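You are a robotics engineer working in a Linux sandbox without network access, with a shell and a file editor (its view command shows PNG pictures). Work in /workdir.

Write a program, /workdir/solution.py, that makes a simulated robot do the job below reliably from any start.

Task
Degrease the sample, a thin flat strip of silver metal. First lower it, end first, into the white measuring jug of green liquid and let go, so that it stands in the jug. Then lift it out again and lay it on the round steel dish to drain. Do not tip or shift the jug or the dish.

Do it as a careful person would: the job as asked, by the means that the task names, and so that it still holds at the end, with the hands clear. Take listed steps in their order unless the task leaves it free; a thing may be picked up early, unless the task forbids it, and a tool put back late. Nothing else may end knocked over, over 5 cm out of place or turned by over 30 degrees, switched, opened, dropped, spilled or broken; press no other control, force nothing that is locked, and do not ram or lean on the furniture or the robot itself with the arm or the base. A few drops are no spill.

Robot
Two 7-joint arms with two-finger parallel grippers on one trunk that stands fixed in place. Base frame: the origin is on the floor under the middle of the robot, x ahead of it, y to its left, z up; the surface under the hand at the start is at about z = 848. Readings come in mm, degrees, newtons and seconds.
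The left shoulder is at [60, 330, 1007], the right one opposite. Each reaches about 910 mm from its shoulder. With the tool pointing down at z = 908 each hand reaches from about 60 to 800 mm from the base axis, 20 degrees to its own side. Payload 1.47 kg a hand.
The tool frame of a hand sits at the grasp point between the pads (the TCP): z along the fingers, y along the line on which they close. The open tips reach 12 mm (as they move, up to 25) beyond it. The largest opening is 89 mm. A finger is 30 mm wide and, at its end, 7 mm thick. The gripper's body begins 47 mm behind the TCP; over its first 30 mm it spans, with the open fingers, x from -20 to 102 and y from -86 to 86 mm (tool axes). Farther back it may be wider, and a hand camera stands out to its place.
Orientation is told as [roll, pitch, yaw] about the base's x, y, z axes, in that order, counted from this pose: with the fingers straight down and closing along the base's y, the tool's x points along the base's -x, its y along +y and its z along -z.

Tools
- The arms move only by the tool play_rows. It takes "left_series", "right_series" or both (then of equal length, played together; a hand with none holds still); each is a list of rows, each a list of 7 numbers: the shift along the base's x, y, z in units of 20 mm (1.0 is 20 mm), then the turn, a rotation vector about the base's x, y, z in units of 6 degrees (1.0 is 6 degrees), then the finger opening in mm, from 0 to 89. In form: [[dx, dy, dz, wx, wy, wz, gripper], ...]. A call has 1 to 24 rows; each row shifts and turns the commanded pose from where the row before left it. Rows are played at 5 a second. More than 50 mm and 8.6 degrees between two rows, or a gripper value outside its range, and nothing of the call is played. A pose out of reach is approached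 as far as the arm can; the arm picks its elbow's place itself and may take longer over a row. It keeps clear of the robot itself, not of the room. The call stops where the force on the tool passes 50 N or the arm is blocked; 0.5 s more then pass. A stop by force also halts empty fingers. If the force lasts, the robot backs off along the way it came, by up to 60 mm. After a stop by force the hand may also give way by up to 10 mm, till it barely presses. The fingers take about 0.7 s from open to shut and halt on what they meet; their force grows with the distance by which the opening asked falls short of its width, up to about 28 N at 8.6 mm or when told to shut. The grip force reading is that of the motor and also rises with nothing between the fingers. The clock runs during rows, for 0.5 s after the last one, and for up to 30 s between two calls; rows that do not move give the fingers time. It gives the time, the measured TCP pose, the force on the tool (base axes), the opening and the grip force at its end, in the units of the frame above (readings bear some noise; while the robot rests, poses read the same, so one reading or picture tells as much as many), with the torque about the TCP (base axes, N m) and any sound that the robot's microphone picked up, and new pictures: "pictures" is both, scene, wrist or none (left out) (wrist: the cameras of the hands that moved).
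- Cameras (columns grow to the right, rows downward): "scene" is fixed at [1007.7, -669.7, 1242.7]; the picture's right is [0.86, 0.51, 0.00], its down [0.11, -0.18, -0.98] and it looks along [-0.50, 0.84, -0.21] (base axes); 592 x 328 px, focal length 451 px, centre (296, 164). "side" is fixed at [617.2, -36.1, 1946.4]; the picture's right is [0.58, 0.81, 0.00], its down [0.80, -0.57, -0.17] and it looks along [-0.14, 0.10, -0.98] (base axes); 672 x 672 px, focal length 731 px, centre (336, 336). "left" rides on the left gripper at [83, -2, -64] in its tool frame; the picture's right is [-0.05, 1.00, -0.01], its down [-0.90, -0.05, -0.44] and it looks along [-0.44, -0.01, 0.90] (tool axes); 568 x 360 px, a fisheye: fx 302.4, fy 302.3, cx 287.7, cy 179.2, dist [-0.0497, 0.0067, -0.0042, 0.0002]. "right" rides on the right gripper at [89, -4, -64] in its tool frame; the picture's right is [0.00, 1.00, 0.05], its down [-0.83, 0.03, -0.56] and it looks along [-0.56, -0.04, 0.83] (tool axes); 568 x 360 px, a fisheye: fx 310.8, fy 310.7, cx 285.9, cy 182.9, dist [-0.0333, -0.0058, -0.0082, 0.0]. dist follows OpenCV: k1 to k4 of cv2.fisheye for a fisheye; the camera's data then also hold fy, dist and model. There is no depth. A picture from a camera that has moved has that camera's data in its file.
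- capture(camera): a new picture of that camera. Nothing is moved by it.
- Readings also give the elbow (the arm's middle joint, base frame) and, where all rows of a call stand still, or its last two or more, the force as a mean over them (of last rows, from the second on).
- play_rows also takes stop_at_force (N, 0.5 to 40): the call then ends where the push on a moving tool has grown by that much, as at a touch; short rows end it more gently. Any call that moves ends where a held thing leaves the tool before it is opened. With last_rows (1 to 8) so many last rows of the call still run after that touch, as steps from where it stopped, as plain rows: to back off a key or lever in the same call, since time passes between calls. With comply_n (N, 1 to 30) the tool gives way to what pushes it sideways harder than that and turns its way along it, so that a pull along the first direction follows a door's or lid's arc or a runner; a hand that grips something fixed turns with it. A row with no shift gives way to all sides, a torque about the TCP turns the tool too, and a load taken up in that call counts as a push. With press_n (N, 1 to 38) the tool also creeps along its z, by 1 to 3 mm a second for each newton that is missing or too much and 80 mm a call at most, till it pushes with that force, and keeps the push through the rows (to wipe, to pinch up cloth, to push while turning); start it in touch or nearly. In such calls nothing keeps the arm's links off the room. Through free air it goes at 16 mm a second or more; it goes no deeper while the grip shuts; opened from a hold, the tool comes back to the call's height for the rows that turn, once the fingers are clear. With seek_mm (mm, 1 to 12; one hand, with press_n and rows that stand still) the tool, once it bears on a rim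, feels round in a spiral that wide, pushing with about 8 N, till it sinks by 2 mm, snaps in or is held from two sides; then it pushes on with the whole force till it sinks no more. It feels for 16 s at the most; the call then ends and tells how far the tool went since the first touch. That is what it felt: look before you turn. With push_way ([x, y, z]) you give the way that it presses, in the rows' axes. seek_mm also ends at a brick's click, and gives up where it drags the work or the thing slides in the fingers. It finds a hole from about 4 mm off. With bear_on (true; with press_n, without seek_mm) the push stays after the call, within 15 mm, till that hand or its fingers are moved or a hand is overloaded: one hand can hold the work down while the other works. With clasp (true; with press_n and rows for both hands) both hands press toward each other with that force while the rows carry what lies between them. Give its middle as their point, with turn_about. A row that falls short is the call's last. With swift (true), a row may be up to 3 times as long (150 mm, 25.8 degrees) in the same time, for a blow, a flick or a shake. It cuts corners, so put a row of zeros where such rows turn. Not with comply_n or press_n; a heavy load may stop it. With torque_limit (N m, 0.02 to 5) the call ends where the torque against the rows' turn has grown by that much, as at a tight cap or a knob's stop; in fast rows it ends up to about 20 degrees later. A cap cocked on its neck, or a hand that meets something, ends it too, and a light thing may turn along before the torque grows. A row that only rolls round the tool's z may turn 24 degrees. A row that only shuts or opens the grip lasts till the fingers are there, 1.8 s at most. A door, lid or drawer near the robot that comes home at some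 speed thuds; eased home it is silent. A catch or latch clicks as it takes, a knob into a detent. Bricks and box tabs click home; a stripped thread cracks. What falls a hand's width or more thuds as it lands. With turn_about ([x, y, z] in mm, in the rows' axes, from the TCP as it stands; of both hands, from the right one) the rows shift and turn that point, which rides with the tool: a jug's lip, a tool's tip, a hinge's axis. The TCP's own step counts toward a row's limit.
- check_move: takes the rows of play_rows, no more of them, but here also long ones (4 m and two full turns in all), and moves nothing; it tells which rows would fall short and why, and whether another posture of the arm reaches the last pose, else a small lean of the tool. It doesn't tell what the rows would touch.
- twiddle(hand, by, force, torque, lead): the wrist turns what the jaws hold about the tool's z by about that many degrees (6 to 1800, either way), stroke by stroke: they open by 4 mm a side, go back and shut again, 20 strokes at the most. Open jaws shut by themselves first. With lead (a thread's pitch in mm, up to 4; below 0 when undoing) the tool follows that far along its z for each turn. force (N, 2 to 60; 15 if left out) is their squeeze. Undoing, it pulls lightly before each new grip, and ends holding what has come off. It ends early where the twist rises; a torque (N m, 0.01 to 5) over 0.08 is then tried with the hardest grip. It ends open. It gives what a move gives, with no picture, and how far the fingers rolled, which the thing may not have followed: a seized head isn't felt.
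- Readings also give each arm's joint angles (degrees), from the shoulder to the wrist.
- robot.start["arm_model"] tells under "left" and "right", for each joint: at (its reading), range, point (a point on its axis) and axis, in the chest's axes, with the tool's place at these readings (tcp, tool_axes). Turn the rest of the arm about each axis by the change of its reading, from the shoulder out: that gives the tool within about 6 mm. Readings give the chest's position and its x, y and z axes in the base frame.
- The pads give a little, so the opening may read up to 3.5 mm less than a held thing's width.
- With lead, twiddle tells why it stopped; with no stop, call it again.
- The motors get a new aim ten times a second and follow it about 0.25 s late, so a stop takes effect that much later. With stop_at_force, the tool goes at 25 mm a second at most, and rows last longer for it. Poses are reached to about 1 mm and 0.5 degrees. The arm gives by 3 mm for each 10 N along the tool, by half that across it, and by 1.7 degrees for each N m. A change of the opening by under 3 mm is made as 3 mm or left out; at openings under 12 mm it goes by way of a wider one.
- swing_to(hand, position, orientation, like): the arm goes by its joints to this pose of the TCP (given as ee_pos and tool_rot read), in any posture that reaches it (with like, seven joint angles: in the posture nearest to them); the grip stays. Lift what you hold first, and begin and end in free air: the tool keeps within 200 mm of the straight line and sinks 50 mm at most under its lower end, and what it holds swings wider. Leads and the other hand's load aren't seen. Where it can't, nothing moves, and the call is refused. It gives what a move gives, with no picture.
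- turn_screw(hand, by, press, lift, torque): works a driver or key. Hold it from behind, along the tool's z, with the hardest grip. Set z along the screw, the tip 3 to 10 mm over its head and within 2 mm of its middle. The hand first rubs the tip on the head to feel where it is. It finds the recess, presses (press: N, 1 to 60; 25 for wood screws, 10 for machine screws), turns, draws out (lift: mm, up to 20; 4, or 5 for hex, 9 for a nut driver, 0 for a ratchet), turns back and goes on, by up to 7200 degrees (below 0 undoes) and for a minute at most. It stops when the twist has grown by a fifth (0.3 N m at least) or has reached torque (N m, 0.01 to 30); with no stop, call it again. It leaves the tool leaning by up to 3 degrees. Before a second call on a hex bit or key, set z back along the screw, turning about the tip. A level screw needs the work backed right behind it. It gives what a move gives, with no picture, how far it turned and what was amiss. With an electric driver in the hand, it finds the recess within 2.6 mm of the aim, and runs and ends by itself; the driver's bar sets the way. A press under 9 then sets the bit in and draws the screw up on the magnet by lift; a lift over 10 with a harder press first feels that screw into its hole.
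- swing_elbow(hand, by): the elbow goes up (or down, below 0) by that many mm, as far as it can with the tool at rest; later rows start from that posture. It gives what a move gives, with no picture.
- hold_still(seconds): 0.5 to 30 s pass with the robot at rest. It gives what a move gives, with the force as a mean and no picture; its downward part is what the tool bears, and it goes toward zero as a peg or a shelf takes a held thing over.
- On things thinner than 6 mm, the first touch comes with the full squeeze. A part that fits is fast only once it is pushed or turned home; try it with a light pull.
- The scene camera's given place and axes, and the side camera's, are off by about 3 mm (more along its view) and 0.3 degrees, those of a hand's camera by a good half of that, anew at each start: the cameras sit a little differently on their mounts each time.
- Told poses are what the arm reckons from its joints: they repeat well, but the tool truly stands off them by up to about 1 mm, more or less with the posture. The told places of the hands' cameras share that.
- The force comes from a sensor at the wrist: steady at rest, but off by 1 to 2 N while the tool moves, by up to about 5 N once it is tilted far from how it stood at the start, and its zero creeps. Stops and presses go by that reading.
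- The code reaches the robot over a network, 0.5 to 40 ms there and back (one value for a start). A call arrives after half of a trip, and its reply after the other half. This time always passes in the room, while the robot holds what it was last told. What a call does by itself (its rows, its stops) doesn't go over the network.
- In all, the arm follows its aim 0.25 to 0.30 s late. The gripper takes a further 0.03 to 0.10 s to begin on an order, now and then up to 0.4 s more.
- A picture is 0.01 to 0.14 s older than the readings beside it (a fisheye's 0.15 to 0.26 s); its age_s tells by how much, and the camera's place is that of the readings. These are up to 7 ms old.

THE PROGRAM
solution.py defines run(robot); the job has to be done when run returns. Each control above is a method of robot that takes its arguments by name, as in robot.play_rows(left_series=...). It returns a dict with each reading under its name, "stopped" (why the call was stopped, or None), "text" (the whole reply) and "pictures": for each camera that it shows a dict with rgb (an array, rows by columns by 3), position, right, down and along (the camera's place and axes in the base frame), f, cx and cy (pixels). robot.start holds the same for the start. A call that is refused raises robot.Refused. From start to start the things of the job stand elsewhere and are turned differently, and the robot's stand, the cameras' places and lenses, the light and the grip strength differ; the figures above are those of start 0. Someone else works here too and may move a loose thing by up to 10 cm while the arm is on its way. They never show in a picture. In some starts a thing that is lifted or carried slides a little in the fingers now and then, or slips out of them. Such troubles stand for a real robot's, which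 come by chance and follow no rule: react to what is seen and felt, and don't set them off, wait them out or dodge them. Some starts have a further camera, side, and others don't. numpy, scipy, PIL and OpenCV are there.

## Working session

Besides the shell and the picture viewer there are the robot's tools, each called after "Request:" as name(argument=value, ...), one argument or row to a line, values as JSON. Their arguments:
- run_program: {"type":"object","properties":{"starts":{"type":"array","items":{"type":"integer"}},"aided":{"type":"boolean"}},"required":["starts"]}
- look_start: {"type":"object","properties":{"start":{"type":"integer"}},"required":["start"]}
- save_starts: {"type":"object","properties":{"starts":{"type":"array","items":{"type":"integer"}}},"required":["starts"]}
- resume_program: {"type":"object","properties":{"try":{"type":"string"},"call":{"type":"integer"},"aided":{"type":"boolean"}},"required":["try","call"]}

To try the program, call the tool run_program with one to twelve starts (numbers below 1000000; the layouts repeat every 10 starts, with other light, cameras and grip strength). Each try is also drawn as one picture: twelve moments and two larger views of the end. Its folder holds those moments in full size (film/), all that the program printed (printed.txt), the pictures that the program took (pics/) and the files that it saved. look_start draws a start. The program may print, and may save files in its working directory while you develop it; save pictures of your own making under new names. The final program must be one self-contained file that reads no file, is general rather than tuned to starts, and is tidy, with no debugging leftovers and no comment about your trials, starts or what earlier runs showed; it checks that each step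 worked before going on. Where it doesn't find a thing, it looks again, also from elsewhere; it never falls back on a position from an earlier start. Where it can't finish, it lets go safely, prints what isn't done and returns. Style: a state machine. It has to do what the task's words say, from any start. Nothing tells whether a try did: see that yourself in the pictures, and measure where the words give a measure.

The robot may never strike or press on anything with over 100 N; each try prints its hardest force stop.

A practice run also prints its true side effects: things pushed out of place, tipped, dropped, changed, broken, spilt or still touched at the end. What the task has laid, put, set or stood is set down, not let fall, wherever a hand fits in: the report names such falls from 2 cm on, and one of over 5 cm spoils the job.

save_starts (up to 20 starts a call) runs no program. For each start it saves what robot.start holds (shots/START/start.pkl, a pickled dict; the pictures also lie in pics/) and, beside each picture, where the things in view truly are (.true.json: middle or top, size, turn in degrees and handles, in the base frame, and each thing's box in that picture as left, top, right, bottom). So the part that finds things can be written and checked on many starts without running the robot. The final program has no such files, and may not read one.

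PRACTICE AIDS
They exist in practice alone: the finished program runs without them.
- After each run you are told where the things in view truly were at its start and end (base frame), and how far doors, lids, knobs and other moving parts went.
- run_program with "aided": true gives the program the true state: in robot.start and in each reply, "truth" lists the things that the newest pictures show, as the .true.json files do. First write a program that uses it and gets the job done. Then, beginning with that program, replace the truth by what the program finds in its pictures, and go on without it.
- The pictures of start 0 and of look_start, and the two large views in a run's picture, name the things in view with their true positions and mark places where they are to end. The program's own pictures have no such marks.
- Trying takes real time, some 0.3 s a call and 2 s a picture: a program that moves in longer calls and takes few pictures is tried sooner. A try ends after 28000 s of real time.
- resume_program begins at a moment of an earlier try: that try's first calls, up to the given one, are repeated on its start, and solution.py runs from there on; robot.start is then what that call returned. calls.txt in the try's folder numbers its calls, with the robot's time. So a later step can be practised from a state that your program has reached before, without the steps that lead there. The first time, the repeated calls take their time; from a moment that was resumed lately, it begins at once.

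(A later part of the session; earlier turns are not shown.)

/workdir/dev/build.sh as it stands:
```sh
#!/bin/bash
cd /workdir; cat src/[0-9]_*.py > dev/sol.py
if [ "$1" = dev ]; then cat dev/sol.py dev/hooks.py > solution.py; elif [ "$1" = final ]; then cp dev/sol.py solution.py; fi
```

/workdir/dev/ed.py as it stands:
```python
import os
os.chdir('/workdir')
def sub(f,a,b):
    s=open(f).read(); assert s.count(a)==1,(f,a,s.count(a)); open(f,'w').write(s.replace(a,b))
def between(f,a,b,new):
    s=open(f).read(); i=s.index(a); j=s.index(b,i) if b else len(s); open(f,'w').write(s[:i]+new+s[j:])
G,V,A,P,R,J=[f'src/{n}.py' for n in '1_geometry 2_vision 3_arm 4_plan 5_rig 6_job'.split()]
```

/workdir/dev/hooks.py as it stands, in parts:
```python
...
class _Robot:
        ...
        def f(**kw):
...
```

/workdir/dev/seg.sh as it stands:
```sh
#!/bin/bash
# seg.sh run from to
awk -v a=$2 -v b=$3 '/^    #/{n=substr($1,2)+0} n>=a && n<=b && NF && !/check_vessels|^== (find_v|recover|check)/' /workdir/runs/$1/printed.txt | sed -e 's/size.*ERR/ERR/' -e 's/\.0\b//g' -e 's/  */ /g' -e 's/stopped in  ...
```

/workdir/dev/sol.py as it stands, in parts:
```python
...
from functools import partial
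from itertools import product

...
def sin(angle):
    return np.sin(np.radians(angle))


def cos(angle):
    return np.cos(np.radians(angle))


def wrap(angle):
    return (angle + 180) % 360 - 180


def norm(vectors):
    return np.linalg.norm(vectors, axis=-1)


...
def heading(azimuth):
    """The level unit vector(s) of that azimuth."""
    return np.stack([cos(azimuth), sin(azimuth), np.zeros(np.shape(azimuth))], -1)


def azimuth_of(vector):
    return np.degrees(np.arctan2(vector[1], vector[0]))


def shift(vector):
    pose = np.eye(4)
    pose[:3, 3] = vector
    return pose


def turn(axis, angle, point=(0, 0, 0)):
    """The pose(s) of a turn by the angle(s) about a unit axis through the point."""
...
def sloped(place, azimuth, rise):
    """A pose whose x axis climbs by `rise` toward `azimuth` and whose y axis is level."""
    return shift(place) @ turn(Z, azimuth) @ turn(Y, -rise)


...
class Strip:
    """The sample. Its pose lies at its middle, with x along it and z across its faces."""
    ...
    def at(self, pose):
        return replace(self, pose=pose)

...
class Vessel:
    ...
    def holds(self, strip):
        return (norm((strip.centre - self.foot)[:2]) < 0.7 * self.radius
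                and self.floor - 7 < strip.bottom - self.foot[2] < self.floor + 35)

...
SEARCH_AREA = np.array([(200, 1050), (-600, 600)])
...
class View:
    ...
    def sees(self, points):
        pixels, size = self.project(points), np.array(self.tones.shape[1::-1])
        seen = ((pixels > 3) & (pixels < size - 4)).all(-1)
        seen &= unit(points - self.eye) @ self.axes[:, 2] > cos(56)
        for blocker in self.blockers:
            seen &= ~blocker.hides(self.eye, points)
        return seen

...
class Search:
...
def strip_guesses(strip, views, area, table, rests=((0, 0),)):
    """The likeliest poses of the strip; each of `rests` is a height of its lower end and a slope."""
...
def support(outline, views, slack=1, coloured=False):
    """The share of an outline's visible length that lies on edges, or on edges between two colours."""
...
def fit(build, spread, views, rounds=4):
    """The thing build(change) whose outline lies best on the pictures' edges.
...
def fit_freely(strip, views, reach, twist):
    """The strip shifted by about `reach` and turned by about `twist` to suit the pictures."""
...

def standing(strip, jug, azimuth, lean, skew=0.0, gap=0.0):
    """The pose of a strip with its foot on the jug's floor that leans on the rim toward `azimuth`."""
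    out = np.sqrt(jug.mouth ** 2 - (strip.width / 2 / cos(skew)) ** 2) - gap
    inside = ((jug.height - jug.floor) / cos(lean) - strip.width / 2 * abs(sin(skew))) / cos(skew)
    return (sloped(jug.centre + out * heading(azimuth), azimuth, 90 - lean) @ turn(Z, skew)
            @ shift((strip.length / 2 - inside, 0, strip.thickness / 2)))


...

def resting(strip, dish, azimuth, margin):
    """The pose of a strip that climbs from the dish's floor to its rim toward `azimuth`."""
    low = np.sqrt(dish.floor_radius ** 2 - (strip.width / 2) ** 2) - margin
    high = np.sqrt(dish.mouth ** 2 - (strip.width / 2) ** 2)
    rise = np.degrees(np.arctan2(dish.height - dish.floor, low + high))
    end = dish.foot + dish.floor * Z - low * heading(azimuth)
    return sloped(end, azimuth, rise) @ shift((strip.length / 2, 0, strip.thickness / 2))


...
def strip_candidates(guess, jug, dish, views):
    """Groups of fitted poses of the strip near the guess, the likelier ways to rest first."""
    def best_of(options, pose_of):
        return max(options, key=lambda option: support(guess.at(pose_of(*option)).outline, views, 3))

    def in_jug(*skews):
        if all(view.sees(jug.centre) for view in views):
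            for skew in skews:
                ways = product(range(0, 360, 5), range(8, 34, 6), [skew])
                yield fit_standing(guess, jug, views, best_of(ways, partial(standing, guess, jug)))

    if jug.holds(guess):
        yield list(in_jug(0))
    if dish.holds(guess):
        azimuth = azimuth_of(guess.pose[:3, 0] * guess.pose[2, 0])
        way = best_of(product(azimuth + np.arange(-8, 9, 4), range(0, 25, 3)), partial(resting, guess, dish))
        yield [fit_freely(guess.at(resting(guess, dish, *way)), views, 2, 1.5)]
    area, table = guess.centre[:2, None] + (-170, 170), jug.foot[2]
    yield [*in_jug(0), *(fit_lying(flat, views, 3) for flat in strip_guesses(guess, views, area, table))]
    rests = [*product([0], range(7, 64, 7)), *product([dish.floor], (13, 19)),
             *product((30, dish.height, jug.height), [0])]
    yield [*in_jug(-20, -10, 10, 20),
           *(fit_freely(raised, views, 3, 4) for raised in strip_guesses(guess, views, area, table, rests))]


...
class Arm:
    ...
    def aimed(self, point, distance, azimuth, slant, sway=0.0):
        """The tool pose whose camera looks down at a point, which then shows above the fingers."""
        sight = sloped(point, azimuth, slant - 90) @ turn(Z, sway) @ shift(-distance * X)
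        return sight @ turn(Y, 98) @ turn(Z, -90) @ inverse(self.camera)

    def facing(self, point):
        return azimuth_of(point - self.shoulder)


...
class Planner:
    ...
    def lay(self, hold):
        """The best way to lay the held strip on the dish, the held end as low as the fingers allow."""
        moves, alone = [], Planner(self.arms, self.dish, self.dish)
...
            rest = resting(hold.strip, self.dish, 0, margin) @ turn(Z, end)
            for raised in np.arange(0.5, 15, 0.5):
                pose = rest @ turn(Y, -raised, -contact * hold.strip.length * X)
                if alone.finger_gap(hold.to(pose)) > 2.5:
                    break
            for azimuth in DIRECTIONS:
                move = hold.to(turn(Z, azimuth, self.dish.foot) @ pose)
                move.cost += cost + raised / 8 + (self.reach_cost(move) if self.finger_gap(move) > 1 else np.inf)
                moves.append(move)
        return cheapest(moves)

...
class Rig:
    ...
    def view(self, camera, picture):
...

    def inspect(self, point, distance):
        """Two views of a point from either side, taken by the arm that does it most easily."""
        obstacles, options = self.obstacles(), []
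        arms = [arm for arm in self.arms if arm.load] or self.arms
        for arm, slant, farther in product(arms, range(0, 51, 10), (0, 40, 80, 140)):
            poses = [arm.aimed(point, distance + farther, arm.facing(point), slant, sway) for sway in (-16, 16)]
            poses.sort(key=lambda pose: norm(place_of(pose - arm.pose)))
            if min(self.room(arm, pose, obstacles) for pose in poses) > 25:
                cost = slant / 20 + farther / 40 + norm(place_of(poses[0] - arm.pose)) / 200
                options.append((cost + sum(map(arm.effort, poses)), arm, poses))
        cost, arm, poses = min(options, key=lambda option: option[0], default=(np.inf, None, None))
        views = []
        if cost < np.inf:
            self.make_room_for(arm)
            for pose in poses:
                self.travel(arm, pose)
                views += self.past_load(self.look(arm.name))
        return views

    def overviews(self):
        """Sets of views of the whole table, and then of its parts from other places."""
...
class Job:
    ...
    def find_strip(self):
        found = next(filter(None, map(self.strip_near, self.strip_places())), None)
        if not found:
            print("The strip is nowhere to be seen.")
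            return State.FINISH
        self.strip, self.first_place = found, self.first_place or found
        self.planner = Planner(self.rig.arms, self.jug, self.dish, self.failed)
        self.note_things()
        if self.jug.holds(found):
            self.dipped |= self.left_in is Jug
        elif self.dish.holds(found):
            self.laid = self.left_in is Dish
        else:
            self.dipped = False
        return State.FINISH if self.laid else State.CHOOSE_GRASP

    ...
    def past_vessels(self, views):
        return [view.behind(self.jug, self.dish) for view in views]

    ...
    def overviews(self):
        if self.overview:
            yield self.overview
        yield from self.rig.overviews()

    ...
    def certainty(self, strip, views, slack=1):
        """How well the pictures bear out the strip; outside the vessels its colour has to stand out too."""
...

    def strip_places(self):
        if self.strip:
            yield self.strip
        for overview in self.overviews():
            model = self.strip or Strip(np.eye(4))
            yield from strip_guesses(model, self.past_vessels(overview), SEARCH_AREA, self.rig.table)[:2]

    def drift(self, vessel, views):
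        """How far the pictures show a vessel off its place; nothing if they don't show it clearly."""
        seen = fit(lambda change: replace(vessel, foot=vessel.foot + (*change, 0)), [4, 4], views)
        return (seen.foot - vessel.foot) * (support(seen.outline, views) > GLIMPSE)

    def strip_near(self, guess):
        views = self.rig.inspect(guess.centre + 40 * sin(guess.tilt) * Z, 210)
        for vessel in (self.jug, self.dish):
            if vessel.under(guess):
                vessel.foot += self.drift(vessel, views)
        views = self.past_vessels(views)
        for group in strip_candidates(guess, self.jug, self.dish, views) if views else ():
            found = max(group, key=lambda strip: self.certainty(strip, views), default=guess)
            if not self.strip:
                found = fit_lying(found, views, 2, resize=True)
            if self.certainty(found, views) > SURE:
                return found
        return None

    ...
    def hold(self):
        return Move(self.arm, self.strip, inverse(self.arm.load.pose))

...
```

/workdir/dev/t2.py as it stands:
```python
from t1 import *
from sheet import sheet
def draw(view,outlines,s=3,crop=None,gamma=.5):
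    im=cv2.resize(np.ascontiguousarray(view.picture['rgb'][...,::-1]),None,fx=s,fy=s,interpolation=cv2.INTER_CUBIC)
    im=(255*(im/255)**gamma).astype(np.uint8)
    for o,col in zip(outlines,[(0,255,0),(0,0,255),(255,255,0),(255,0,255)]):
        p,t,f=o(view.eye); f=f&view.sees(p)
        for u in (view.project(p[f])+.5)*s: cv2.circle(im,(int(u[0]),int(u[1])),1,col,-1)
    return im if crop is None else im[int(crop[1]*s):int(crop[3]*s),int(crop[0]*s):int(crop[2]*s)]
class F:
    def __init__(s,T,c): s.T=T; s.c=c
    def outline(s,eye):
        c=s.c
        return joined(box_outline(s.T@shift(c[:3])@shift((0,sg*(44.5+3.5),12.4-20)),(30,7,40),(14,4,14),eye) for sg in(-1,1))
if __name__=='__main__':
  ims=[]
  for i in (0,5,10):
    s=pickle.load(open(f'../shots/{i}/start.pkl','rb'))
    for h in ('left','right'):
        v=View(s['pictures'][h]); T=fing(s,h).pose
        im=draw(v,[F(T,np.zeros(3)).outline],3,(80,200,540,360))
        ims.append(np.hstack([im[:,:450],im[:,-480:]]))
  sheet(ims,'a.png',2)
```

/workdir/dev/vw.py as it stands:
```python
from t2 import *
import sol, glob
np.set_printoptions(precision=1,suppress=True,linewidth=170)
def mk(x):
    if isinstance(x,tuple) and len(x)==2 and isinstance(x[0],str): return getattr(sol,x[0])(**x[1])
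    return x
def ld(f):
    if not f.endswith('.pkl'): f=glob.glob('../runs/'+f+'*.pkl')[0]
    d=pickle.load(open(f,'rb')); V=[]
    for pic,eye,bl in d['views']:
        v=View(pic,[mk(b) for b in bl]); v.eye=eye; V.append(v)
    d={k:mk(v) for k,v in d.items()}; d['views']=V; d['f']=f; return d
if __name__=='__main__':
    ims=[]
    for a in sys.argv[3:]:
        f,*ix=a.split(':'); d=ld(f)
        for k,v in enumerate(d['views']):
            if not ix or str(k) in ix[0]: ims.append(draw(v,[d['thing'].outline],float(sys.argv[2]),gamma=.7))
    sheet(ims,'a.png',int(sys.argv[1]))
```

```bash
cd /workdir; bash dev/seg.sh 016_start174 96 120 | grep -v "check\|==" | cut -c1-140;  bash dev/seg.sh 016_start184 116 124 | grep -v "check\|==" | cut -c1-125; bash dev/seg.sh 016_start145 147 175 | grep -v swing | cut -c1-140 | head -14
```

```text
 #104 160s swing r [792.3 89.5 1046.3] F[0.2 0.1 -3.3] g40/22 dq 2 bar [820, 105, 988] y-149 t78 rel [-26.3 0.5 60.9] 
 #105 162s swing r [816.3 104.5 1043.8] F[0.1 -0.3 -3.4] g40/22.2 dq 4 bar [855, 127, 995] y-150 t64 rel [-26.2 -0. 60.8] 
 SEE measure_hold v29 sup 0.81 [0.61, 0.91, 0.84, 0.75] strip [851.1 124.4 995.8] az -149.9 tilt 62.2 ERR [-3.9 -1.6 0.8] (yaw -150 tilt 64)
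 SEE drift v32 sup 0.03 [0.03] dish [832.1 113.6 891.7] r 75 h 42.5 handle None ERR [-0.9 -1.4 -0.3] yaw -155
 #111 168s play_ r [817.2 105.1 1032.4] F[0.1 -0.1 -3.4] g40/21.8 bar [856, 127, 984] y-150 t64 rel [-25.6 0.2 60.6] 
 #112 171s play_ r [817.3 104.9 995.6] F[0.2 -0.2 -3. ] g40/21.6 bar [856, 127, 947] y-150 t64 rel [-26. 0.4 60.6] 
 #113 174s play_ r [817.1 105.5 977.7] F[0.6 0.3 -2.2] g40/22 bar [856, 127, 929] y-150 t65 rel [-26.3 1. 60.4] STOP
 #114 176s play_ r [805.2 98.4 971.1] F[-0.6 0. 1. ] g40/22 bar [848, 123, 925] y-150 t58 rel [-22.3 0.2 63.8] 
 #115 178s play_ r [794.7 92. 960.8] F[-2.6 -0.7 1.7] g40/22.2 bar [843, 119, 919] y-150 t50 rel [-15.3 0.6 67.6] 
 !! moved dish [833, 115, 871] -> [834, 115, 873]
 #116 180s play_ r [785.4 86.8 948.6] F[-2.6 -1.7 1.2] g40/21.6 bar [838, 117, 912] y-150 t41 rel [-8.2 -0.3 70.4] 
 !! moved dish [834, 115, 873] -> [835, 113, 872]
 #117 181s play_ r [777.6 82. 935.1] F[-3.2 -1.7 0.5] g40/21.8 bar [834, 114, 905] y-150 t33 rel [-0.5 0.6 71.5] 
 #118 183s play_ r [771.7 79. 924.8] F[-0.9 -1.2 -0.8] g40/21.9 bar [830, 112, 899] y-150 t27 rel [4.2 0.7 71.7] 
 #119 184s play_ r [772.1 79.9 924.7] F[0.2 -0.2 -0.8] g53.6/0.1 bar [825, 109, 882] y-149 t13 
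 #120 186s play_ r [771.9 79.7 982. ] F[0.4 -0.2 -0.7] g53.6/0.1 bar [825, 109, 882] y-149 t13 
 #117 175s play_ r [818.2 106.4 1036.7] F[0.4 -0.7 -2.2] g40/23 bar [856, 130, 982] y-149 t65 rel [-24.8 -1.3 66.1] 
 #118 178s play_ r [817.7 106.8 998.9] F[0.4 -0.4 -2. ] g40/22.8 bar [856, 130, 945] y-150 t65 rel [-24.3 -1. 65.7] 
 #119 181s play_ r [817.6 106.6 983.3] F[-0.1 -0.4 -0.1] g40/23.2 bar [856, 129, 929] y-150 t65 rel [-25. -0.3 65.6] STOP
 #120 183s play_ r [806.2 99.8 977.4] F[-0.3 -1.5 2.4] g40/23.3 bar [849, 125, 926] y-150 t59 rel [-19.7 -0.4 68.7] 
 #121 185s play_ r [793.6 93.8 965.6] F[-1.7 -2.2 3.1] g40/23.1 bar [842, 123, 919] y-150 t49 rel [-11.8 -1.2 72.3] 
 #122 186s play_ r [785.2 88. 954.7] F[-2.9 -1.4 2.6] g40/22.9 bar [838, 120, 913] y-150 t42 rel [-4.3 -1.1 74.4] 
 #123 188s play_ r [776.6 84.1 940.4] F[-2.9 -1.1 1.9] g40/23 bar [833, 117, 905] y-150 t34 rel [2.4 -0.5 74.2] 
 !! moved dish [835, 115, 873] -> [834, 114, 871]
 #124 190s play_ r [769.9 79.1 926.9] F[-3.7 -1.1 1.4] g40/23.4 bar [829, 114, 898] y-150 t26 rel [9.8 -0.7 73.8] 
 #147 256s play_ r [735.8 71.2 1001.6] F[-0.5 1.3 0.7] g40.1/11.8 bar [737, 73, 921] y-134 t78 rel [61.8 0.3 51.8] 
 !! moved jug [729, 67, 903] -> [729, 64, 903]
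 #148 257s play_ r [735.4 72.6 1059.1] F[-1.2 1.5 -0.3] g0/22.7 bar [729, 75, 922] y-133 t82 rel [108.7 6. 83.6] STOP
TAKE: the strip has slipped out of the fingers
 #149 258s play_ r [735.7 72.4 1058.9] F[-1.1 1.3 -0.3] g54.1/0.2 bar [729, 75, 922] y-133 t82 
== find_strip #154 t=260 cpu=91
 SEE drift v38 sup 0.80 [0.78, 0.82] jug [716.8 51. 958.4] r 47.9 h 109.7 handle 48 ERR [-0.4 0.6 0.4] yaw 49
 SEE strip_near v39 sup 0.42 [0.31, 0.56] strip [728. 81.6 922.3] az 71.9 tilt 82.8 ERR [-1. 6.6 0.3] (yaw -133 tilt 82)
 SEE strip_near v40 sup 0.42 [0.31, 0.56] strip [728. 81.6 922.3] az 71.9 tilt 82.8 ERR [-1. 6.6 0.3] (yaw -133 tilt 82)
 SEE strip_near v41 sup 0.40 [0.37, 0.47] strip [741.2 75.5 924.7] az -32 tilt 85.3 ERR [12.2 0.5 2.7] (yaw -133 tilt 82)
 SEE strip_near v42 sup 0.23 [0.35, 0.33] strip [630.8 -342.4 851.7] az 68.2 tilt 0 ERR [-98.2 -417.4 -70.3] (yaw -133 tilt 82)
 SEE strip_near v43 sup 0.31 [0.67, 0.3] strip [662.3 -366. 899.9] az -105.3 tilt 41.4 ERR [-66.7 -441. -22.1] (yaw -133 tilt 82)
```

```bash
cd /workdir/dev; cat > e7.py <<'E'
from ed import *
between(V,"def standing(","def resting",'''def standing(strip, jug, azimuth, lean, skew=0.0, aside=0.0, gap=0.0):
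    """The pose of a strip with its foot on the jug's floor that leans on the rim toward `azimuth`."""
    across = min(strip.width / 2 / cos(skew) + abs(aside), jug.mouth)
    contact = (np.sqrt(jug.mouth ** 2 - across ** 2) - gap) * heading(azimuth) + aside * heading(azimuth + 90)
    inside = ((jug.height - jug.floor) / cos(lean) - strip.width / 2 * abs(sin(skew))) / cos(skew)
    return (sloped(jug.centre + contact, azimuth, 90 - lean) @ turn(Z, skew)
            @ shift((strip.length / 2 - inside, 0, strip.thickness / 2)))


def fit_standing(strip, jug, views, rough):
    """The strip standing in the jug, roughly as these arguments of `standing` tell."""
    def build(change):
        return strip.at(standing(strip, jug, *(rough + change[:5])) @ shift(change[5] * X) @ turn(X, change[6]))

    return fit(build, [5, 3, 1 + abs(rough[2]) / 4, 2.5, 1.2 + rough[4] / 10, 1.2, 1.5], views)


''')
between(V,"    def in_jug(*skews)","    if dish.holds(guess)",'''    def in_jug(leans=range(8, 34, 6), skews=(0,), asides=(0,), gaps=(0,)):
        if all(view.sees(jug.centre) for view in views):
            for skew, aside in product(skews, asides):
                ways = product(range(0, 360, 5), leans, [skew], [aside], gaps)
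                yield fit_standing(guess, jug, views, best_of(ways, partial(standing, guess, jug)))

    if jug.holds(guess):
        yield [*in_jug(asides=(-6, 0, 6))]
''')
sub(V,"[*in_jug(0), *(fit_lying","[*in_jug(), *(fit_lying")
sub(V,'''    yield [*in_jug(-20, -10, 10, 20),
           *(fit_freely(raised, views, 3, 4) for raised in strip_guesses(guess, views, area, table, rests))]
''','''    yield [*in_jug(skews=(-20, -10, 10, 20)), *in_jug(asides=(-18, -12, -6, 6, 12, 18)),
           *(fit_freely(raised, views, 3, 4) for raised in strip_guesses(guess, views, area, table, rests))]
    yield [*in_jug(leans=[1], asides=range(-18, 19, 6), gaps=range(3, 42, 6))]
''')
sub(P,"for end, margin, contact, cost in ((0, 6, 0.5, 0), (180, 14, 0.36, np.inf if hold.sag else 2)):","for end, margin, contact, cost in [(0, 15, 0.5, 0)] if hold.sag else [(0, 6, 0.5, 0), (180, 14, 0.36, 2)]:")
E
python e7.py; cd ..; bash dev/build.sh dev; cd dev; cat > t15.py <<'E'
from vw import *
import multiprocessing as mp
def one(f):
    try: d=ld(f)
    except Exception: return
    T=d['truth'].get('bar'); j=d['jug']
    if not T or norm((T['c']-j.foot)[:2])>40 or not d['strip'] or not j.holds(d['thing']): return
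    t=time.time(); V=d['views']
    for k,g in enumerate(strip_candidates(d['thing'],j,d['dish'],V)):
        s=max(g,key=lambda s:support(s.outline,V),default=d['thing']); u=support(s.outline,V)
        if u>SURE: break
    e=s.centre-T['c']; a=wrap(2*(azimuth_of(s.pose[:3,0])-T['yaw']))/2
    return f"{f[8:28]} g{k} {u:.2f} e{norm(e):.1f} a{a:.0f} was {norm(d['thing'].centre-T['c']):.1f} {time.time()-t:.0f}s",norm(e),u
fs=sorted(glob.glob('../runs/016_*/v[0-3]?_strip_near.pkl')+glob.glob('../runs/014_start1[78][83]/v*_strip_near.pkl'))
with mp.Pool(2) as p: R=[r for r in p.map(one,fs,1) if r]
print(len(R),np.mean([r[1] for r in R]));print('\n'.join(r[0] for r in sorted(R,key=lambda r:-r[1])[:5]+sorted(R,key=lambda r:r[2])[:3]+[r for r in R if '145/v39' in r[0]]))
E
OMP_NUM_THREADS=1 python t15.py
```

```text
20 1.7370963593626434
014_start183/v23_str g0 0.83 e3.7 a1 was 2.1 4s
016_start141/v14_str g0 0.90 e3.5 a0 was 3.7 4s
016_start190/v18_str g0 0.71 e2.8 a0 was 2.9 4s
014_start178/v35_str g0 0.85 e2.6 a-2 was 2.4 4s
014_start183/v35_str g0 0.90 e2.4 a-1 was 2.4 4s
016_start190/v18_str g0 0.71 e2.8 a0 was 2.9 4s
014_start183/v23_str g0 0.83 e3.7 a1 was 2.1 4s
016_start184/v18_str g0 0.85 e0.7 a-1 was 0.7 4s
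016_start145/v39_str g0 0.87 e0.9 a2 was 6.7 4s
```

```bash
cd /workdir/dev; OMP_NUM_THREADS=1 python vw.py 2 1.2 016_start190/v18
```

```text
(no output)
```

View /workdir/dev/a.png

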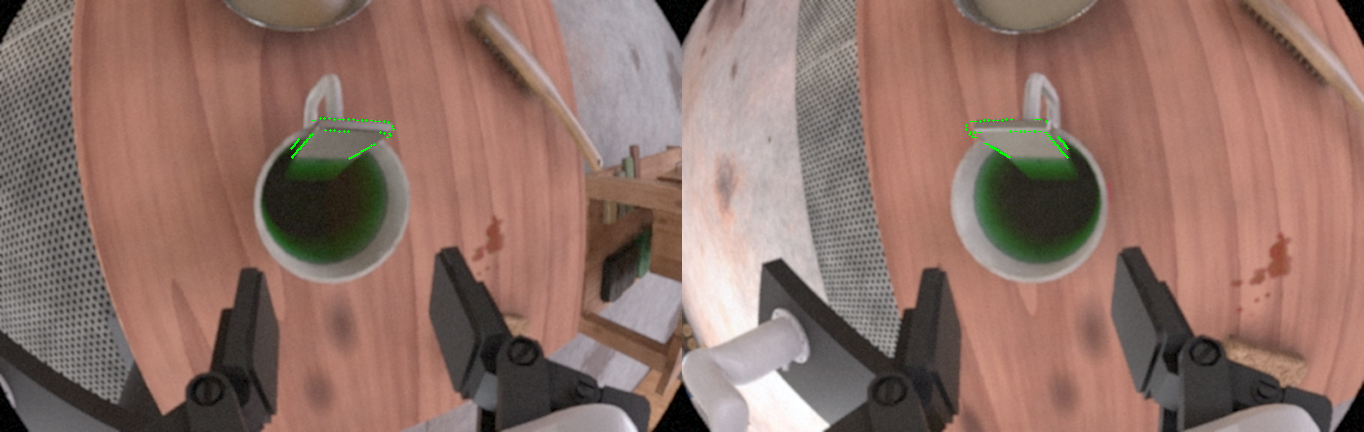

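```bash
cd /workdir; for f in runs/01[1-46]_*/printed.txt; do grep -q "^Done" $f && grep "SEE strip_near" $f | tail -1 | awk '{printf "%s ", $5}'; done; echo; echo vessels; grep -h "SEE find_vessel" runs/01[1-46]_*/printed.txt | awk '{print $5}' | sort -n | head -12 | tr '\n' ' '; echo; echo check; grep -h "SEE check_vessels" runs/01[2-46]_*/printed.txt | awk '{print $5}' | sort -n | head -12 | tr '\n' ' '; echo; echo hold; grep "SEE measure_hold" runs/01[2-46]_*/printed.txt | python -c "
import sys,re,numpy as np
R=[]
for l in sys.stdin:
    e=np.array(re.search(r'ERR \[([^\]]*)',l)[1].split(),float); R.append((round(np.linalg.norm(e),1),l[5:17],re.search(r'v\d+ sup \S+',l)[0]))
R.sort(); print(len(R),R[len(R)//2][0],[f'{a} {b} {c}' for a,b,c in R[-7:]])"
cd dev; cat > e8.py <<'E'
from ed import *
sub(R,'def inspect(self, point, distance):','def inspect(self, point, distance, swerve=0):')
sub(R,'''"""Two views of a point from either side, taken by the arm that does it most easily."""''','''"""Two views of a point, by the arm that takes them most easily, facing `swerve` off its own line."""''')
sub(R,'''            poses = [arm.aimed(point, distance + farther, arm.facing(point), slant, sway) for sway in (-16, 16)]
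''','''            azimuth = arm.facing(point) + swerve
            poses = [arm.aimed(point, distance + farther, azimuth, slant, sway) for sway in (-16, 16)]
''')
sub(J,"map(self.strip_near, self.strip_places())","starmap(self.strip_near, self.strip_places())")
sub(G,"import product","import product, starmap")
between(J,"    def strip_places","    def drift",'''    def strip_places(self):
        """Guesses at the strip's pose, each with the side from which to look at it."""
        last = [self.strip] if self.strip else []
        yield from product(last, [0])
        for index, overview in enumerate(self.overviews()):
            views = self.past_vessels(overview)
            guesses = strip_guesses(self.strip or Strip(np.eye(4)), views, SEARCH_AREA, self.rig.table)
            yield from product(guesses[:2], [0])
            if not index:
                in_vessels = [strip.at(shift(vessel.centre)) for strip in last for vessel in (self.jug, self.dish)]
                yield from product(last + in_vessels or guesses[:1], (-40, 40))

''')
sub(J,'''    def strip_near(self, guess):
        views = self.rig.inspect(guess.centre + 40 * sin(guess.tilt) * Z, 210)''','''    def strip_near(self, guess, swerve):
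        """Looks closely for the strip; it may show less clearly right where it has just been set down."""
        views = self.rig.inspect(guess.centre + 40 * sin(guess.tilt) * Z, 210, swerve)''')
sub(J,'''            if self.certainty(found, views) > SURE:
''','''            expected = self.left_in and norm(found.centre - self.strip.centre) < 12
            if self.certainty(found, views) > (STILL_THERE if expected else SURE):
''')
E
python e8.py; cd ..; bash dev/build.sh dev
```

```text
0.99 0.98 0.99 0.94 0.93 1.00 0.95 0.97 1.00 0.99 0.99 0.99 0.99 0.92 0.98 0.97 0.99 0.99 0.99 0.99 0.98 0.99 0.96 0.98 0.94 0.97 0.99 
vessels
0.71 0.71 0.71 0.72 0.75 0.75 0.75 0.76 0.76 0.77 0.77 0.77 
check
0.75 0.79 0.80 0.80 0.81 0.81 0.82 0.82 0.82 0.82 0.83 0.83 
hold
187 1.9 ['5.8 013_start174 v122 sup 0.75', '5.8 013_start174 v128 sup 0.74', '5.9 013_start174 v131 sup 0.75', '6.7 016_start184 v30 sup 0.59', '8.3 016_start184 v24 sup 0.56', '9.3 012_start160 v22 sup 0.75', '10.3 012_start160 v19 sup 0.65']
```

```bash
cd /workdir && ls && wc -l src/*.py && cat dev/build.sh && cat dev/hooks.py && ls runs | tail -5
```

```text
dev
pics
runs
shots
solution.py
src
start0
  293 src/1_geometry.py
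  313 src/2_vision.py
  185 src/3_arm.py
  271 src/4_plan.py
  185 src/5_rig.py
  390 src/6_job.py
 1637 total
#!/bin/bash
cd /workdir; cat src/[0-9]_*.py > dev/sol.py
if [ "$1" = dev ]; then cat dev/sol.py dev/hooks.py > solution.py; elif [ "$1" = final ]; then cp dev/sol.py solution.py; fi


# ================= DEV HOOKS
import pickle as _pk, time as _tm, functools as _ft, inspect as _in, traceback as _tb
np.set_printoptions(precision=1, suppress=True, linewidth=200)
_T = {}; _S = dict(n=0, t=0, saved=0, job=None)
def _truth():
    out = {}
    for k, t in _T.items():
        c = np.array(t['centre'], float)
        if k == 'jug': c = c - 18 * heading(t['yaw'])
        out[k] = dict(t, c=c)
    return out
class _Robot:
    def __init__(s, r):
        s.r = r; s.start = r.start; s.Refused = r.Refused; s.note(r.start)
    def note(s, rep):
        for t in rep.get('truth', []):
            k = t['name'].split()[-1]
            if k in _T and k != 'bar' and norm(np.array(t['centre']) - _T[k]['centre']) > 1.5: print('   !! moved', k, _T[k]['centre'], '->', t['centre'])
            _T[k] = t
    def __getattr__(s, name):
        def f(**kw):
            rep = getattr(s.r, name)(**kw); _S['n'] += 1; s.note(rep); _S['t'] = rep.get('time', _S['t'])
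            if name in ('play_rows', 'swing_to'):
                h = kw.get('hand') or ('left' if 'left_series' in kw else 'right')
                rel = ''
                if 'bar' in _T:
                    R = Rotation.from_euler('xyz', rep[h + '_tool_rot'], degrees=True).as_matrix() @ TOOL_DOWN
                    b = _T['bar']; rel = f"bar {b['centre']} y{b['yaw']} t{b['tilt']}"
                    if rep[h + '_finger_force'] > 10: rel += f" rel {(np.array(b['centre']) - rep[h + '_ee_pos']) @ R}"
                dq = f"dq {abs(np.array(kw['like']) - rep[h + '_joint angles']).max():.0f}" if 'like' in kw else ''
                print(f"    #{_S['n']} {_S['t']:.0f}s {name[:5]} {h[0]} {np.array(rep[h + '_ee_pos'])} F{np.array(rep[h + '_wrist_force'])} g{rep[h + '_grip_width']}/{rep[h + '_finger_force']} {dq} {rel} {(rep['stopped'] or '')[:70]}")
            return rep
        return f
def _err(o):
    T = _truth()
    if isinstance(o, Strip):
        s = f"strip {o.centre} az {azimuth_of(o.pose[:3,0]):.1f} tilt {o.tilt:.1f} size {o.size}"
        if 'bar' in T: s += f" ERR {o.centre - T['bar']['c']} (yaw {T['bar']['yaw']} tilt {T['bar']['tilt']})"
        return s
    if isinstance(o, Vessel):
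        k = type(o).__name__.lower(); s = f"{k} {o.centre} r {o.radius:.1f} h {o.height:.1f} handle {getattr(o, 'handle', None)}"
        if k in T: s += f" ERR {o.centre - (*T[k]['c'][:2], T[k]['foot_top_z'][1])} yaw {T[k]['yaw']}"
        return s
    return str(o)
def _save(tag, **kw):
    kw['views'] = [(dict(v.picture), v.eye, [(type(b).__name__, vars(b)) for b in v.blockers]) for v in kw['views']]
    for k, v in kw.items():
        if isinstance(v, (Strip, Vessel)): kw[k] = (type(v).__name__, vars(v))
    _S['saved'] += 1
    _pk.dump(dict(kw, truth=_truth()), open(f"v{_S['saved']:02d}_{tag}.pkl", 'wb'))
_support = support
def support(outline, views, slack=1, coloured=False, fr=None):
    r = _support(outline, views, slack, coloured); fr = fr or _in.currentframe().f_back
    if fr.f_code.co_name == 'certainty': fr = fr.f_back
    if fr.f_code.co_qualname.startswith('Job.') and '<' not in fr.f_code.co_qualname:
        print(f"  SEE {fr.f_code.co_name} v{_S['saved'] + 1:02d} sup {r:.2f} {[round(float(_support(outline, [v], slack)), 2) for v in views]}", _err(outline.__self__))
        j = _S['job']; _save(fr.f_code.co_name, views=views, thing=outline.__self__, jug=j.jug, dish=j.dish, strip=j.strip, tool=j.arm.pose, load=j.arm.load, arm=j.arm.name, cams=j.rig.cameras)
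    return r
_fit_held = fit_held
def fit_held(strip, tool, views):
    r = _fit_held(strip, tool, views); support(r.outline, views, fr=_in.currentframe().f_back); return r
def _wrap(f):
    def g(*a, **k):
        r = f(*a, **k); print('  ', f.__name__, _err(r)); return r
    return g
fit_handle = _wrap(fit_handle)
def _state(f):
    @_ft.wraps(f)
    def g(s):
        print(f"== {f.__name__} #{_S['n']} t={_S['t']:.0f} cpu={_tm.process_time():.0f}"); return f(s)
    return g
for _s in State:
    if hasattr(Job, _s.name.lower()): setattr(Job, _s.name.lower(), _state(getattr(Job, _s.name.lower())))
def _plan(f):
    @_ft.wraps(f)
    def g(s, *a, **k):
        m = f(s, *a, **k)
        if _in.currentframe().f_back.f_code.co_qualname.startswith('Job.'):
            z = m.grasp[:3, 2]
            print(f"  PLAN {f.__name__} {m.arm.name} cost {min(m.cost,999):.1f} slant {np.degrees(np.arctan2(-z[0], -z[2])):.0f} roll {0 if m.grasp[1,1] > 0 else 180} g {place_of(m.grasp)} az {azimuth_of(m.strip.pose[:3,0]):.0f} rise {np.degrees(np.arcsin(m.strip.pose[2,0])):.1f} tool {place_of(m.tool)} span {m.span:.0f} sag {m.sag}")
        return m
    return g
for _n in ('take', 'dip', 'pivoting', 'restand', 'drag'): setattr(Planner, _n, _plan(getattr(Planner, _n)))
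def run(robot):
    r = _Robot(robot)
    try:
        j = _S['job'] = Job(r)
        print('cams', j.rig.cameras, [a.camera_error for a in j.rig.arms], 'table', _T.get('jug', {}).get('foot_top_z'))
        j.run()
    except Exception:
        print(_tb.format_exc())
    print('END', _S['n'], 'calls', _S['t'], 's cpu', round(_tm.process_time()))
    print('\n' * 2500)
016_start190
016_start192
016_start196
016_start197
016_start199
```

```bash
cd /workdir && cat src/6_job.py
```

```text
# ---------------------------------------------------------------------------- the job

SURE, STILL_THERE, GLIMPSE = 0.65, 0.5, 0.3     # shares of an outline that have to show in the pictures
AWKWARD_IN_JUG, AWKWARD_ON_TABLE = 11, 35       # grasps that cost more call for a better place
MOST_SETBACKS, MOST_STATES = 16, 140


class State(Enum):
    SURVEY = auto()
    FIND_VESSELS = auto()
    FIND_STRIP = auto()
    CHOOSE_GRASP = auto()
    REARRANGE = auto()
    TAKE = auto()
    CHECK_HOLD = auto()
    DIP = auto()
    LAY = auto()
    PUT_BACK = auto()
    RECOVER = auto()
    FINISH = auto()
    END = auto()


class Job:
    """The state machine. Each state is a method that returns the next state or raises a Setback."""

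    def __init__(self, robot):
        self.rig = Rig(robot)
        self.arm = self.rig.arms[0]
        self.jug = self.dish = self.planner = self.strip = self.move = None
        self.overview = []
        self.free_place = None      # the strip as it last lay on the table
        self.first_place = None     # where it was first seen
        self.first_cover = 0        # how much of it was between the pads when they closed
        self.left_in = None         # the kind of vessel in which it was last let go on purpose
        self.failed = []            # tool poses that have led to a setback
        self.dipped = self.laid = self.rearranged = False

    def run(self):
        state, setbacks = State.SURVEY, 0
        for _ in range(MOST_STATES):
            try:
                state = getattr(self, state.name.lower())()
            except Setback as setback:
                print(f"{state.name}: {setback}")
                setbacks += 1
                state = State.RECOVER if setbacks <= MOST_SETBACKS else State.FINISH
            if state is State.END:
                return
        self.finish()

    # The states

    def survey(self):
        self.overview = self.rig.first_views + next(self.rig.overviews())
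        return State.FIND_VESSELS

    def find_vessels(self):
        if not self.jug:
            self.jug = self.find_vessel(Jug, 8)
            self.rig.table = self.jug.foot[2]
            self.note_things()
        self.dish = self.dish or self.find_vessel(Dish, 1.5)
        self.level(self.rig.table)
        self.planner = Planner(self.rig.arms, self.jug, self.dish, self.failed)
        return State.CHECK_HOLD if self.arm.load else State.FIND_STRIP

    def find_strip(self):
        found = next(filter(None, starmap(self.strip_near, self.strip_places())), None)
        if not found:
            print("The strip is nowhere to be seen.")
            return State.FINISH
        self.strip, self.first_place = found, self.first_place or found
        self.planner = Planner(self.rig.arms, self.jug, self.dish, self.failed)
        self.note_things()
        if self.jug.holds(found):
            self.dipped |= self.left_in is Jug
        elif self.dish.holds(found):
            self.laid = self.left_in is Dish
        else:
            self.dipped = False
        return State.FINISH if self.laid else State.CHOOSE_GRASP

    def choose_grasp(self):
        """A strip that can't be taken well is first stood anew in the jug, or slid nearer on the table."""
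        planner, strip = self.planner, self.strip
        self.move = planner.take(strip, planner.lay if self.dipped else planner.dip)
        cost, detour = 0 if self.rearranged and self.move.cost < np.inf else self.move.cost, None
        if cost > AWKWARD_IN_JUG and self.jug.holds(strip):
            detour = planner.restand(strip, cost - (8 if self.dipped else 13))
        elif cost > AWKWARD_ON_TABLE and self.on_table(strip):
            strayed = norm(strip.centre - self.first_place.centre) > 25 and not self.rearranged
            detour = planner.drag(strip, self.first_place.centre if strayed else 450 * X)
        if detour and detour.cost < np.inf:
            self.move = detour
            return State.REARRANGE
        if self.move.cost == np.inf and self.dipped:
            self.move = planner.take(strip, planner.dip)
        if self.move.cost == np.inf:
            raise Setback("no hand can take the strip where it is")
        return State.TAKE

    def rearrange(self):
        """Leads the strip along the planned path, or back to its start if that is hindered."""
        self.grasp(self.move)
        passed = [self.arm.pose]
        try:
            with self.trying(self.move):
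                for motion in self.move.path:
                    self.rig.glide(self.arm, motion @ passed[0], 4, force=6)
                    passed.append(self.arm.pose)
            passed, self.rearranged = [], True
        finally:
            if self.arm.load:
                for pose in reversed(passed):
                    self.rig.glide(self.arm, above(pose, 4), 4)
                self.touch_down(22)
                self.let_go()
        return State.FIND_STRIP

    def take(self):
        self.grasp(self.move)
        self.arm.load.width = self.strip.width = self.arm.opening
        self.first_cover, self.rearranged, hold = self.arm.cover(), False, self.hold()
        self.rig.glide(self.arm, above(hold.tool, 12), 3)
        self.rig.glide(self.arm, self.planner.lifted(hold), 10)
        return State.CHECK_HOLD

    def check_hold(self):
        """Chooses where the strip goes; one that has slid far out of the fingers had best be taken anew."""
        self.measure_hold(self.look_round())
        planner = self.planner
        slid_out = self.arm.cover() < 0.7 * self.first_cover and self.jug.under(self.strip)
        steps = [(15 * (self.dipped and not slid_out), State.DIP, planner.dip),
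                 (60, State.PUT_BACK, partial(planner.pivoting, partial(planner.put_back, self.free_place)))]
        if self.dipped:
            steps.append((25 * slid_out, State.LAY, partial(planner.pivoting, planner.lay)))
        options = []
        for reluctance, state, plan in sorted(steps, key=lambda step: step[0]):
            if all(cost > reluctance for cost, _, _ in options):
                move = plan(self.hold())
                options.append((move.cost + reluctance, state, move))
        cost, state, self.move = min(options, key=lambda option: option[0])
        if cost == np.inf:
            raise Setback("the strip can't be set down as it is held")
        return state

    def dip(self):
        return self.set_down(self.jug)

    def lay(self):
        return self.set_down(self.dish)

    def put_back(self):
        return self.set_down(None)

    def recover(self):
        arm, self.overview = self.arm, []
        if not arm.load and arm.order == SHUT:
            self.rig.grip(arm, self.strip.width + SLACK)
        if self.planner and self.rig.room(arm, arm.pose, self.rig.obstacles()) < 12:
            with suppress(Setback):
                lift = self.planner.lift(arm.held(arm.pose)) if arm.load else HOVER
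                self.rig.glide(arm, withdrawn(arm.pose, lift))
        self.check_vessels(self.look_round())
        return State.FIND_VESSELS

    def finish(self):
        rig, arm = self.rig, self.arm
        with suppress(Setback):
            if arm.load and self.planner:
                self.move = self.planner.pivoting(partial(self.planner.put_back, self.free_place), self.hold())
                if self.move.cost < np.inf:
                    self.put_back()
        with suppress(Setback):
            if arm.load:
                rig.feel(arm, above(arm.pose, rig.table - 10 - arm.held(arm.pose).bottom), 2, force=3)
                self.let_go()
        for each in rig.arms:
            with suppress(Setback):
                rig.park(each)
        if self.laid:
            print("Done: the strip has stood in the jug and now lies on the dish.")
        else:
            print("Not done:" + ("" if self.dipped else " standing the strip in the jug, and"),
                  "laying the strip on the dish.")
        return State.END

    # What the states share

    def note_things(self):
        """Tells the rig what to keep clear of; a strip that isn't held may stand out of the jug."""
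        things = [self.jug, self.dish]
        if self.strip and not self.arm.load:
            things += [self.strip, self.jug and replace(self.jug, height=self.strip.length)]
        self.rig.things = [thing for thing in things if thing]

    def past_vessels(self, views):
        return [view.behind(self.jug, self.dish) for view in views]

    def level(self, table):
        """Takes over a better height of the table; the rims stay where they were seen."""
        self.rig.table = table
        for vessel in (self.jug, self.dish):
            vessel.height, vessel.foot[2] = vessel.centre[2] - table, table
        self.note_things()

    @contextmanager
    def trying(self, move):
        """Has the planner shun a move that ends in a setback of its own making."""
        try:
            yield
        except Mishap:
            raise
        except Setback:
            self.failed.append(move.tool)
            raise

    def overviews(self):
        if self.overview:
            yield self.overview
        yield from self.rig.overviews()

    def find_vessel(self, kind, doubt):
        """Looks closely at the likely places of a vessel; the table's height is known to about `doubt`."""
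        for overview in self.overviews():
            for guess in vessel_guesses(kind, overview, self.rig.table):
                views = self.rig.inspect(guess.centre, 130 + 1.5 * guess.radius)
                found = fit_vessel(guess, views, 6, 6)
                found.foot[2] = np.clip(found.foot[2], self.rig.table - 2 * doubt, self.rig.table + 2 * doubt)
                found = fit_vessel(found, views, 2, min(doubt, 3))
                if support(found.outline, views) > SURE:
                    return fit_handle(found, views + overview) if kind is Jug else found
        raise Setback(f"the {kind.__name__.lower()} is nowhere to be seen")

    def check_vessels(self, views):
        views = self.rig.past_load(views)
        for name, vessel in (("jug", self.jug), ("dish", self.dish)):
            if vessel and support(vessel.outline, views, 2) < STILL_THERE:
                setattr(self, name, None)
                self.planner = None
                raise Mishap(f"the {name} is no longer where it was")

    def certainty(self, strip, views, slack=1):
        """How well the pictures bear out the strip; outside the vessels its colour has to stand out too."""
        return support(strip.outline, views, slack, coloured=not (self.jug.holds(strip) or self.dish.holds(strip)))

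    def strip_places(self):
        """Guesses at the strip's pose, each with the side from which to look at it."""
        last = [self.strip] if self.strip else []
        yield from product(last, [0])
        for index, overview in enumerate(self.overviews()):
            views = self.past_vessels(overview)
            guesses = strip_guesses(self.strip or Strip(np.eye(4)), views, SEARCH_AREA, self.rig.table)
            yield from product(guesses[:2], [0])
            if not index:
                in_vessels = [strip.at(shift(vessel.centre)) for strip in last for vessel in (self.jug, self.dish)]
                yield from product(last + in_vessels or guesses[:1], (-40, 40))

    def drift(self, vessel, views):
        """How far the pictures show a vessel off its place; nothing if they don't show it clearly."""
        seen = fit(lambda change: replace(vessel, foot=vessel.foot + (*change, 0)), [4, 4], views)
        return (seen.foot - vessel.foot) * (support(seen.outline, views) > GLIMPSE)

    def strip_near(self, guess, swerve):
        """Looks closely for the strip; it may show less clearly right where it has just been set down."""
        views = self.rig.inspect(guess.centre + 40 * sin(guess.tilt) * Z, 210, swerve)
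        for vessel in (self.jug, self.dish):
            if vessel.under(guess):
                vessel.foot += self.drift(vessel, views)
        views = self.past_vessels(views)
        for group in strip_candidates(guess, self.jug, self.dish, views) if views else ():
            found = max(group, key=lambda strip: self.certainty(strip, views), default=guess)
            if not self.strip:
                found = fit_lying(found, views, 2, resize=True)
            expected = self.left_in and norm(found.centre - self.strip.centre) < 12
            if self.certainty(found, views) > (STILL_THERE if expected else SURE):
                return found
        return None

    def on_table(self, strip):
        return strip.tilt < 3 and strip.bottom < self.rig.table + 8

    def approach(self, move):
        """Brings the open fingers down to just over the grasp, centring them on the strip on the way."""
        rig, arm = self.rig, move.arm
        rig.make_room_for(arm)
        rig.grip(arm, move.span + SLACK)
        rig.travel(arm, withdrawn(move.tool, HOVER), move.tool)
        for height in (32, 9):
            rig.glide(arm, withdrawn(move.tool, height), 3, force=5)
            offset, across = self.offset_of(move, rig.look(arm.name)), move.tool[:3, 1]
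            move.strip = move.strip.at(shift(offset @ across * across) @ move.strip.pose)

    def offset_of(self, move, views):
        """How far the strip shows off its place; fingers over its faces hide it, so then the jug tells."""
        if move.span < move.strip.width / 2:
            return self.drift(self.jug, views)
        views = self.past_vessels(views)
        seen = move.to(fit_lying(move.strip, views, 3).pose)
        offset = place_of(seen.tool - move.tool)
        if self.certainty(seen.strip, views, 3) < STILL_THERE or norm(offset[:2]) > 9:
            raise Mishap("the strip is no longer where it was")
        return offset

    def grasp(self, move):
        """Closes the fingers on the strip; over the table, they first feel for its top."""
        rig, arm, self.arm = self.rig, move.arm, move.arm
        on_table = self.on_table(move.strip)
        with self.trying(move):
            self.approach(move)
            if rig.feel(arm, withdrawn(move.tool, -7 if on_table else 0), 1.5, force=3):
                rig.glide(arm, withdrawn(arm.pose, 2.6))
            rig.grip(arm, SHUT)
            if abs(arm.opening - move.span + 1) > 4:
                raise Setback("the fingers have not closed squarely on the strip")
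        arm.load, arm.grip_width, self.left_in = move.strip.at(inverse(move.grasp)), arm.opening, None
        self.strip = arm.held(arm.pose)
        if on_table:
            self.free_place = self.strip
            self.level(self.strip.bottom)
        self.note_things()

    def hold(self):
        return Move(self.arm, self.strip, inverse(self.arm.load.pose))

    def look_round(self):
        """New views from all cameras, that of the working hand first."""
        return self.rig.look(*sorted(self.rig.cameras, key=lambda name: name != self.arm.name))

    def measure_hold(self, views):
        """Finds how the strip sits in the fingers; tells how far that is from what was believed."""
        arm, believed = self.arm, self.arm.held(self.arm.pose)
        self.strip = fit_held(believed, arm.pose, self.past_vessels(views))
        arm.load = self.strip.at(inverse(arm.pose) @ self.strip.pose)
        self.check_vessels(views)
        return norm(self.strip.surface() - believed.surface()).max()

    def carry_over(self, move):
        """Carries the strip to above its place, so high that it would clear the dish even if it swung down."""
        rig, arm, goal = self.rig, self.arm, self.planner.lifted(move)
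        lack = rig.table + CLUTTER + move.strip.length + 10 - goal[2, 3]
        higher = arm.within_reach(above(goal, lack)) if lack > 0 else None
        rig.travel(arm, goal if higher is None else higher, move.tool)

    def aim(self, move, vessel):
        """Suits the move to the hold and to the vessel, till the pictures from just above the place agree."""
        for _ in range(5):
            views = self.look_round()
            slid = self.measure_hold(views)
            drift = self.drift(vessel, self.rig.past_load(views[:1])) if vessel else 0
            aimed = move.to(shift(drift) @ move.strip.pose).held_as(self.hold())
            if slid > 8 and self.planner.reach_cost(aimed) > move.cost + 8:
                break
            goal, start = self.planner.lifted(aimed), self.arm.pose
            self.rig.glide(self.arm, goal, 4, force=5)
            if slid < 8 and norm(place_of(goal - start)) < 30:
                return aimed
        raise Mishap("the strip has slid in the fingers")

    def touch_down(self, depth):
        if not self.rig.feel(self.arm, above(self.arm.pose, -depth), 1.5, force=2.5):
            raise Setback("the strip has found no support")

    def set_down(self, vessel):
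        """Carries the strip over its place, lowers it till it bears, lets go and withdraws."""
        rig, arm = self.rig, self.arm
        with self.trying(self.move):
            self.carry_over(self.move)
            move = self.aim(self.move, vessel)
            landing = move.steeper(move.sag).tool
            rig.glide(arm, above(landing, 20), 4, force=5)
            self.touch_down(32)
            offset = shift(place_of(arm.pose - landing))
            for angle in np.linspace(move.sag, 3, 6)[1:] if move.sag else ():
                rig.glide(arm, offset @ move.steeper(angle).tool, 3, force=8)
        self.left_in = type(vessel)
        self.let_go()
        return State.FIND_STRIP

    def let_go(self):
        arm = self.arm
        self.strip, arm.load = arm.held(arm.pose), None
        self.note_things()
        self.rig.grip(arm, arm.opening + SLACK)
        self.rig.glide(arm, withdrawn(arm.pose, HOVER), 8)


def run(robot):
    Job(robot).run()
```

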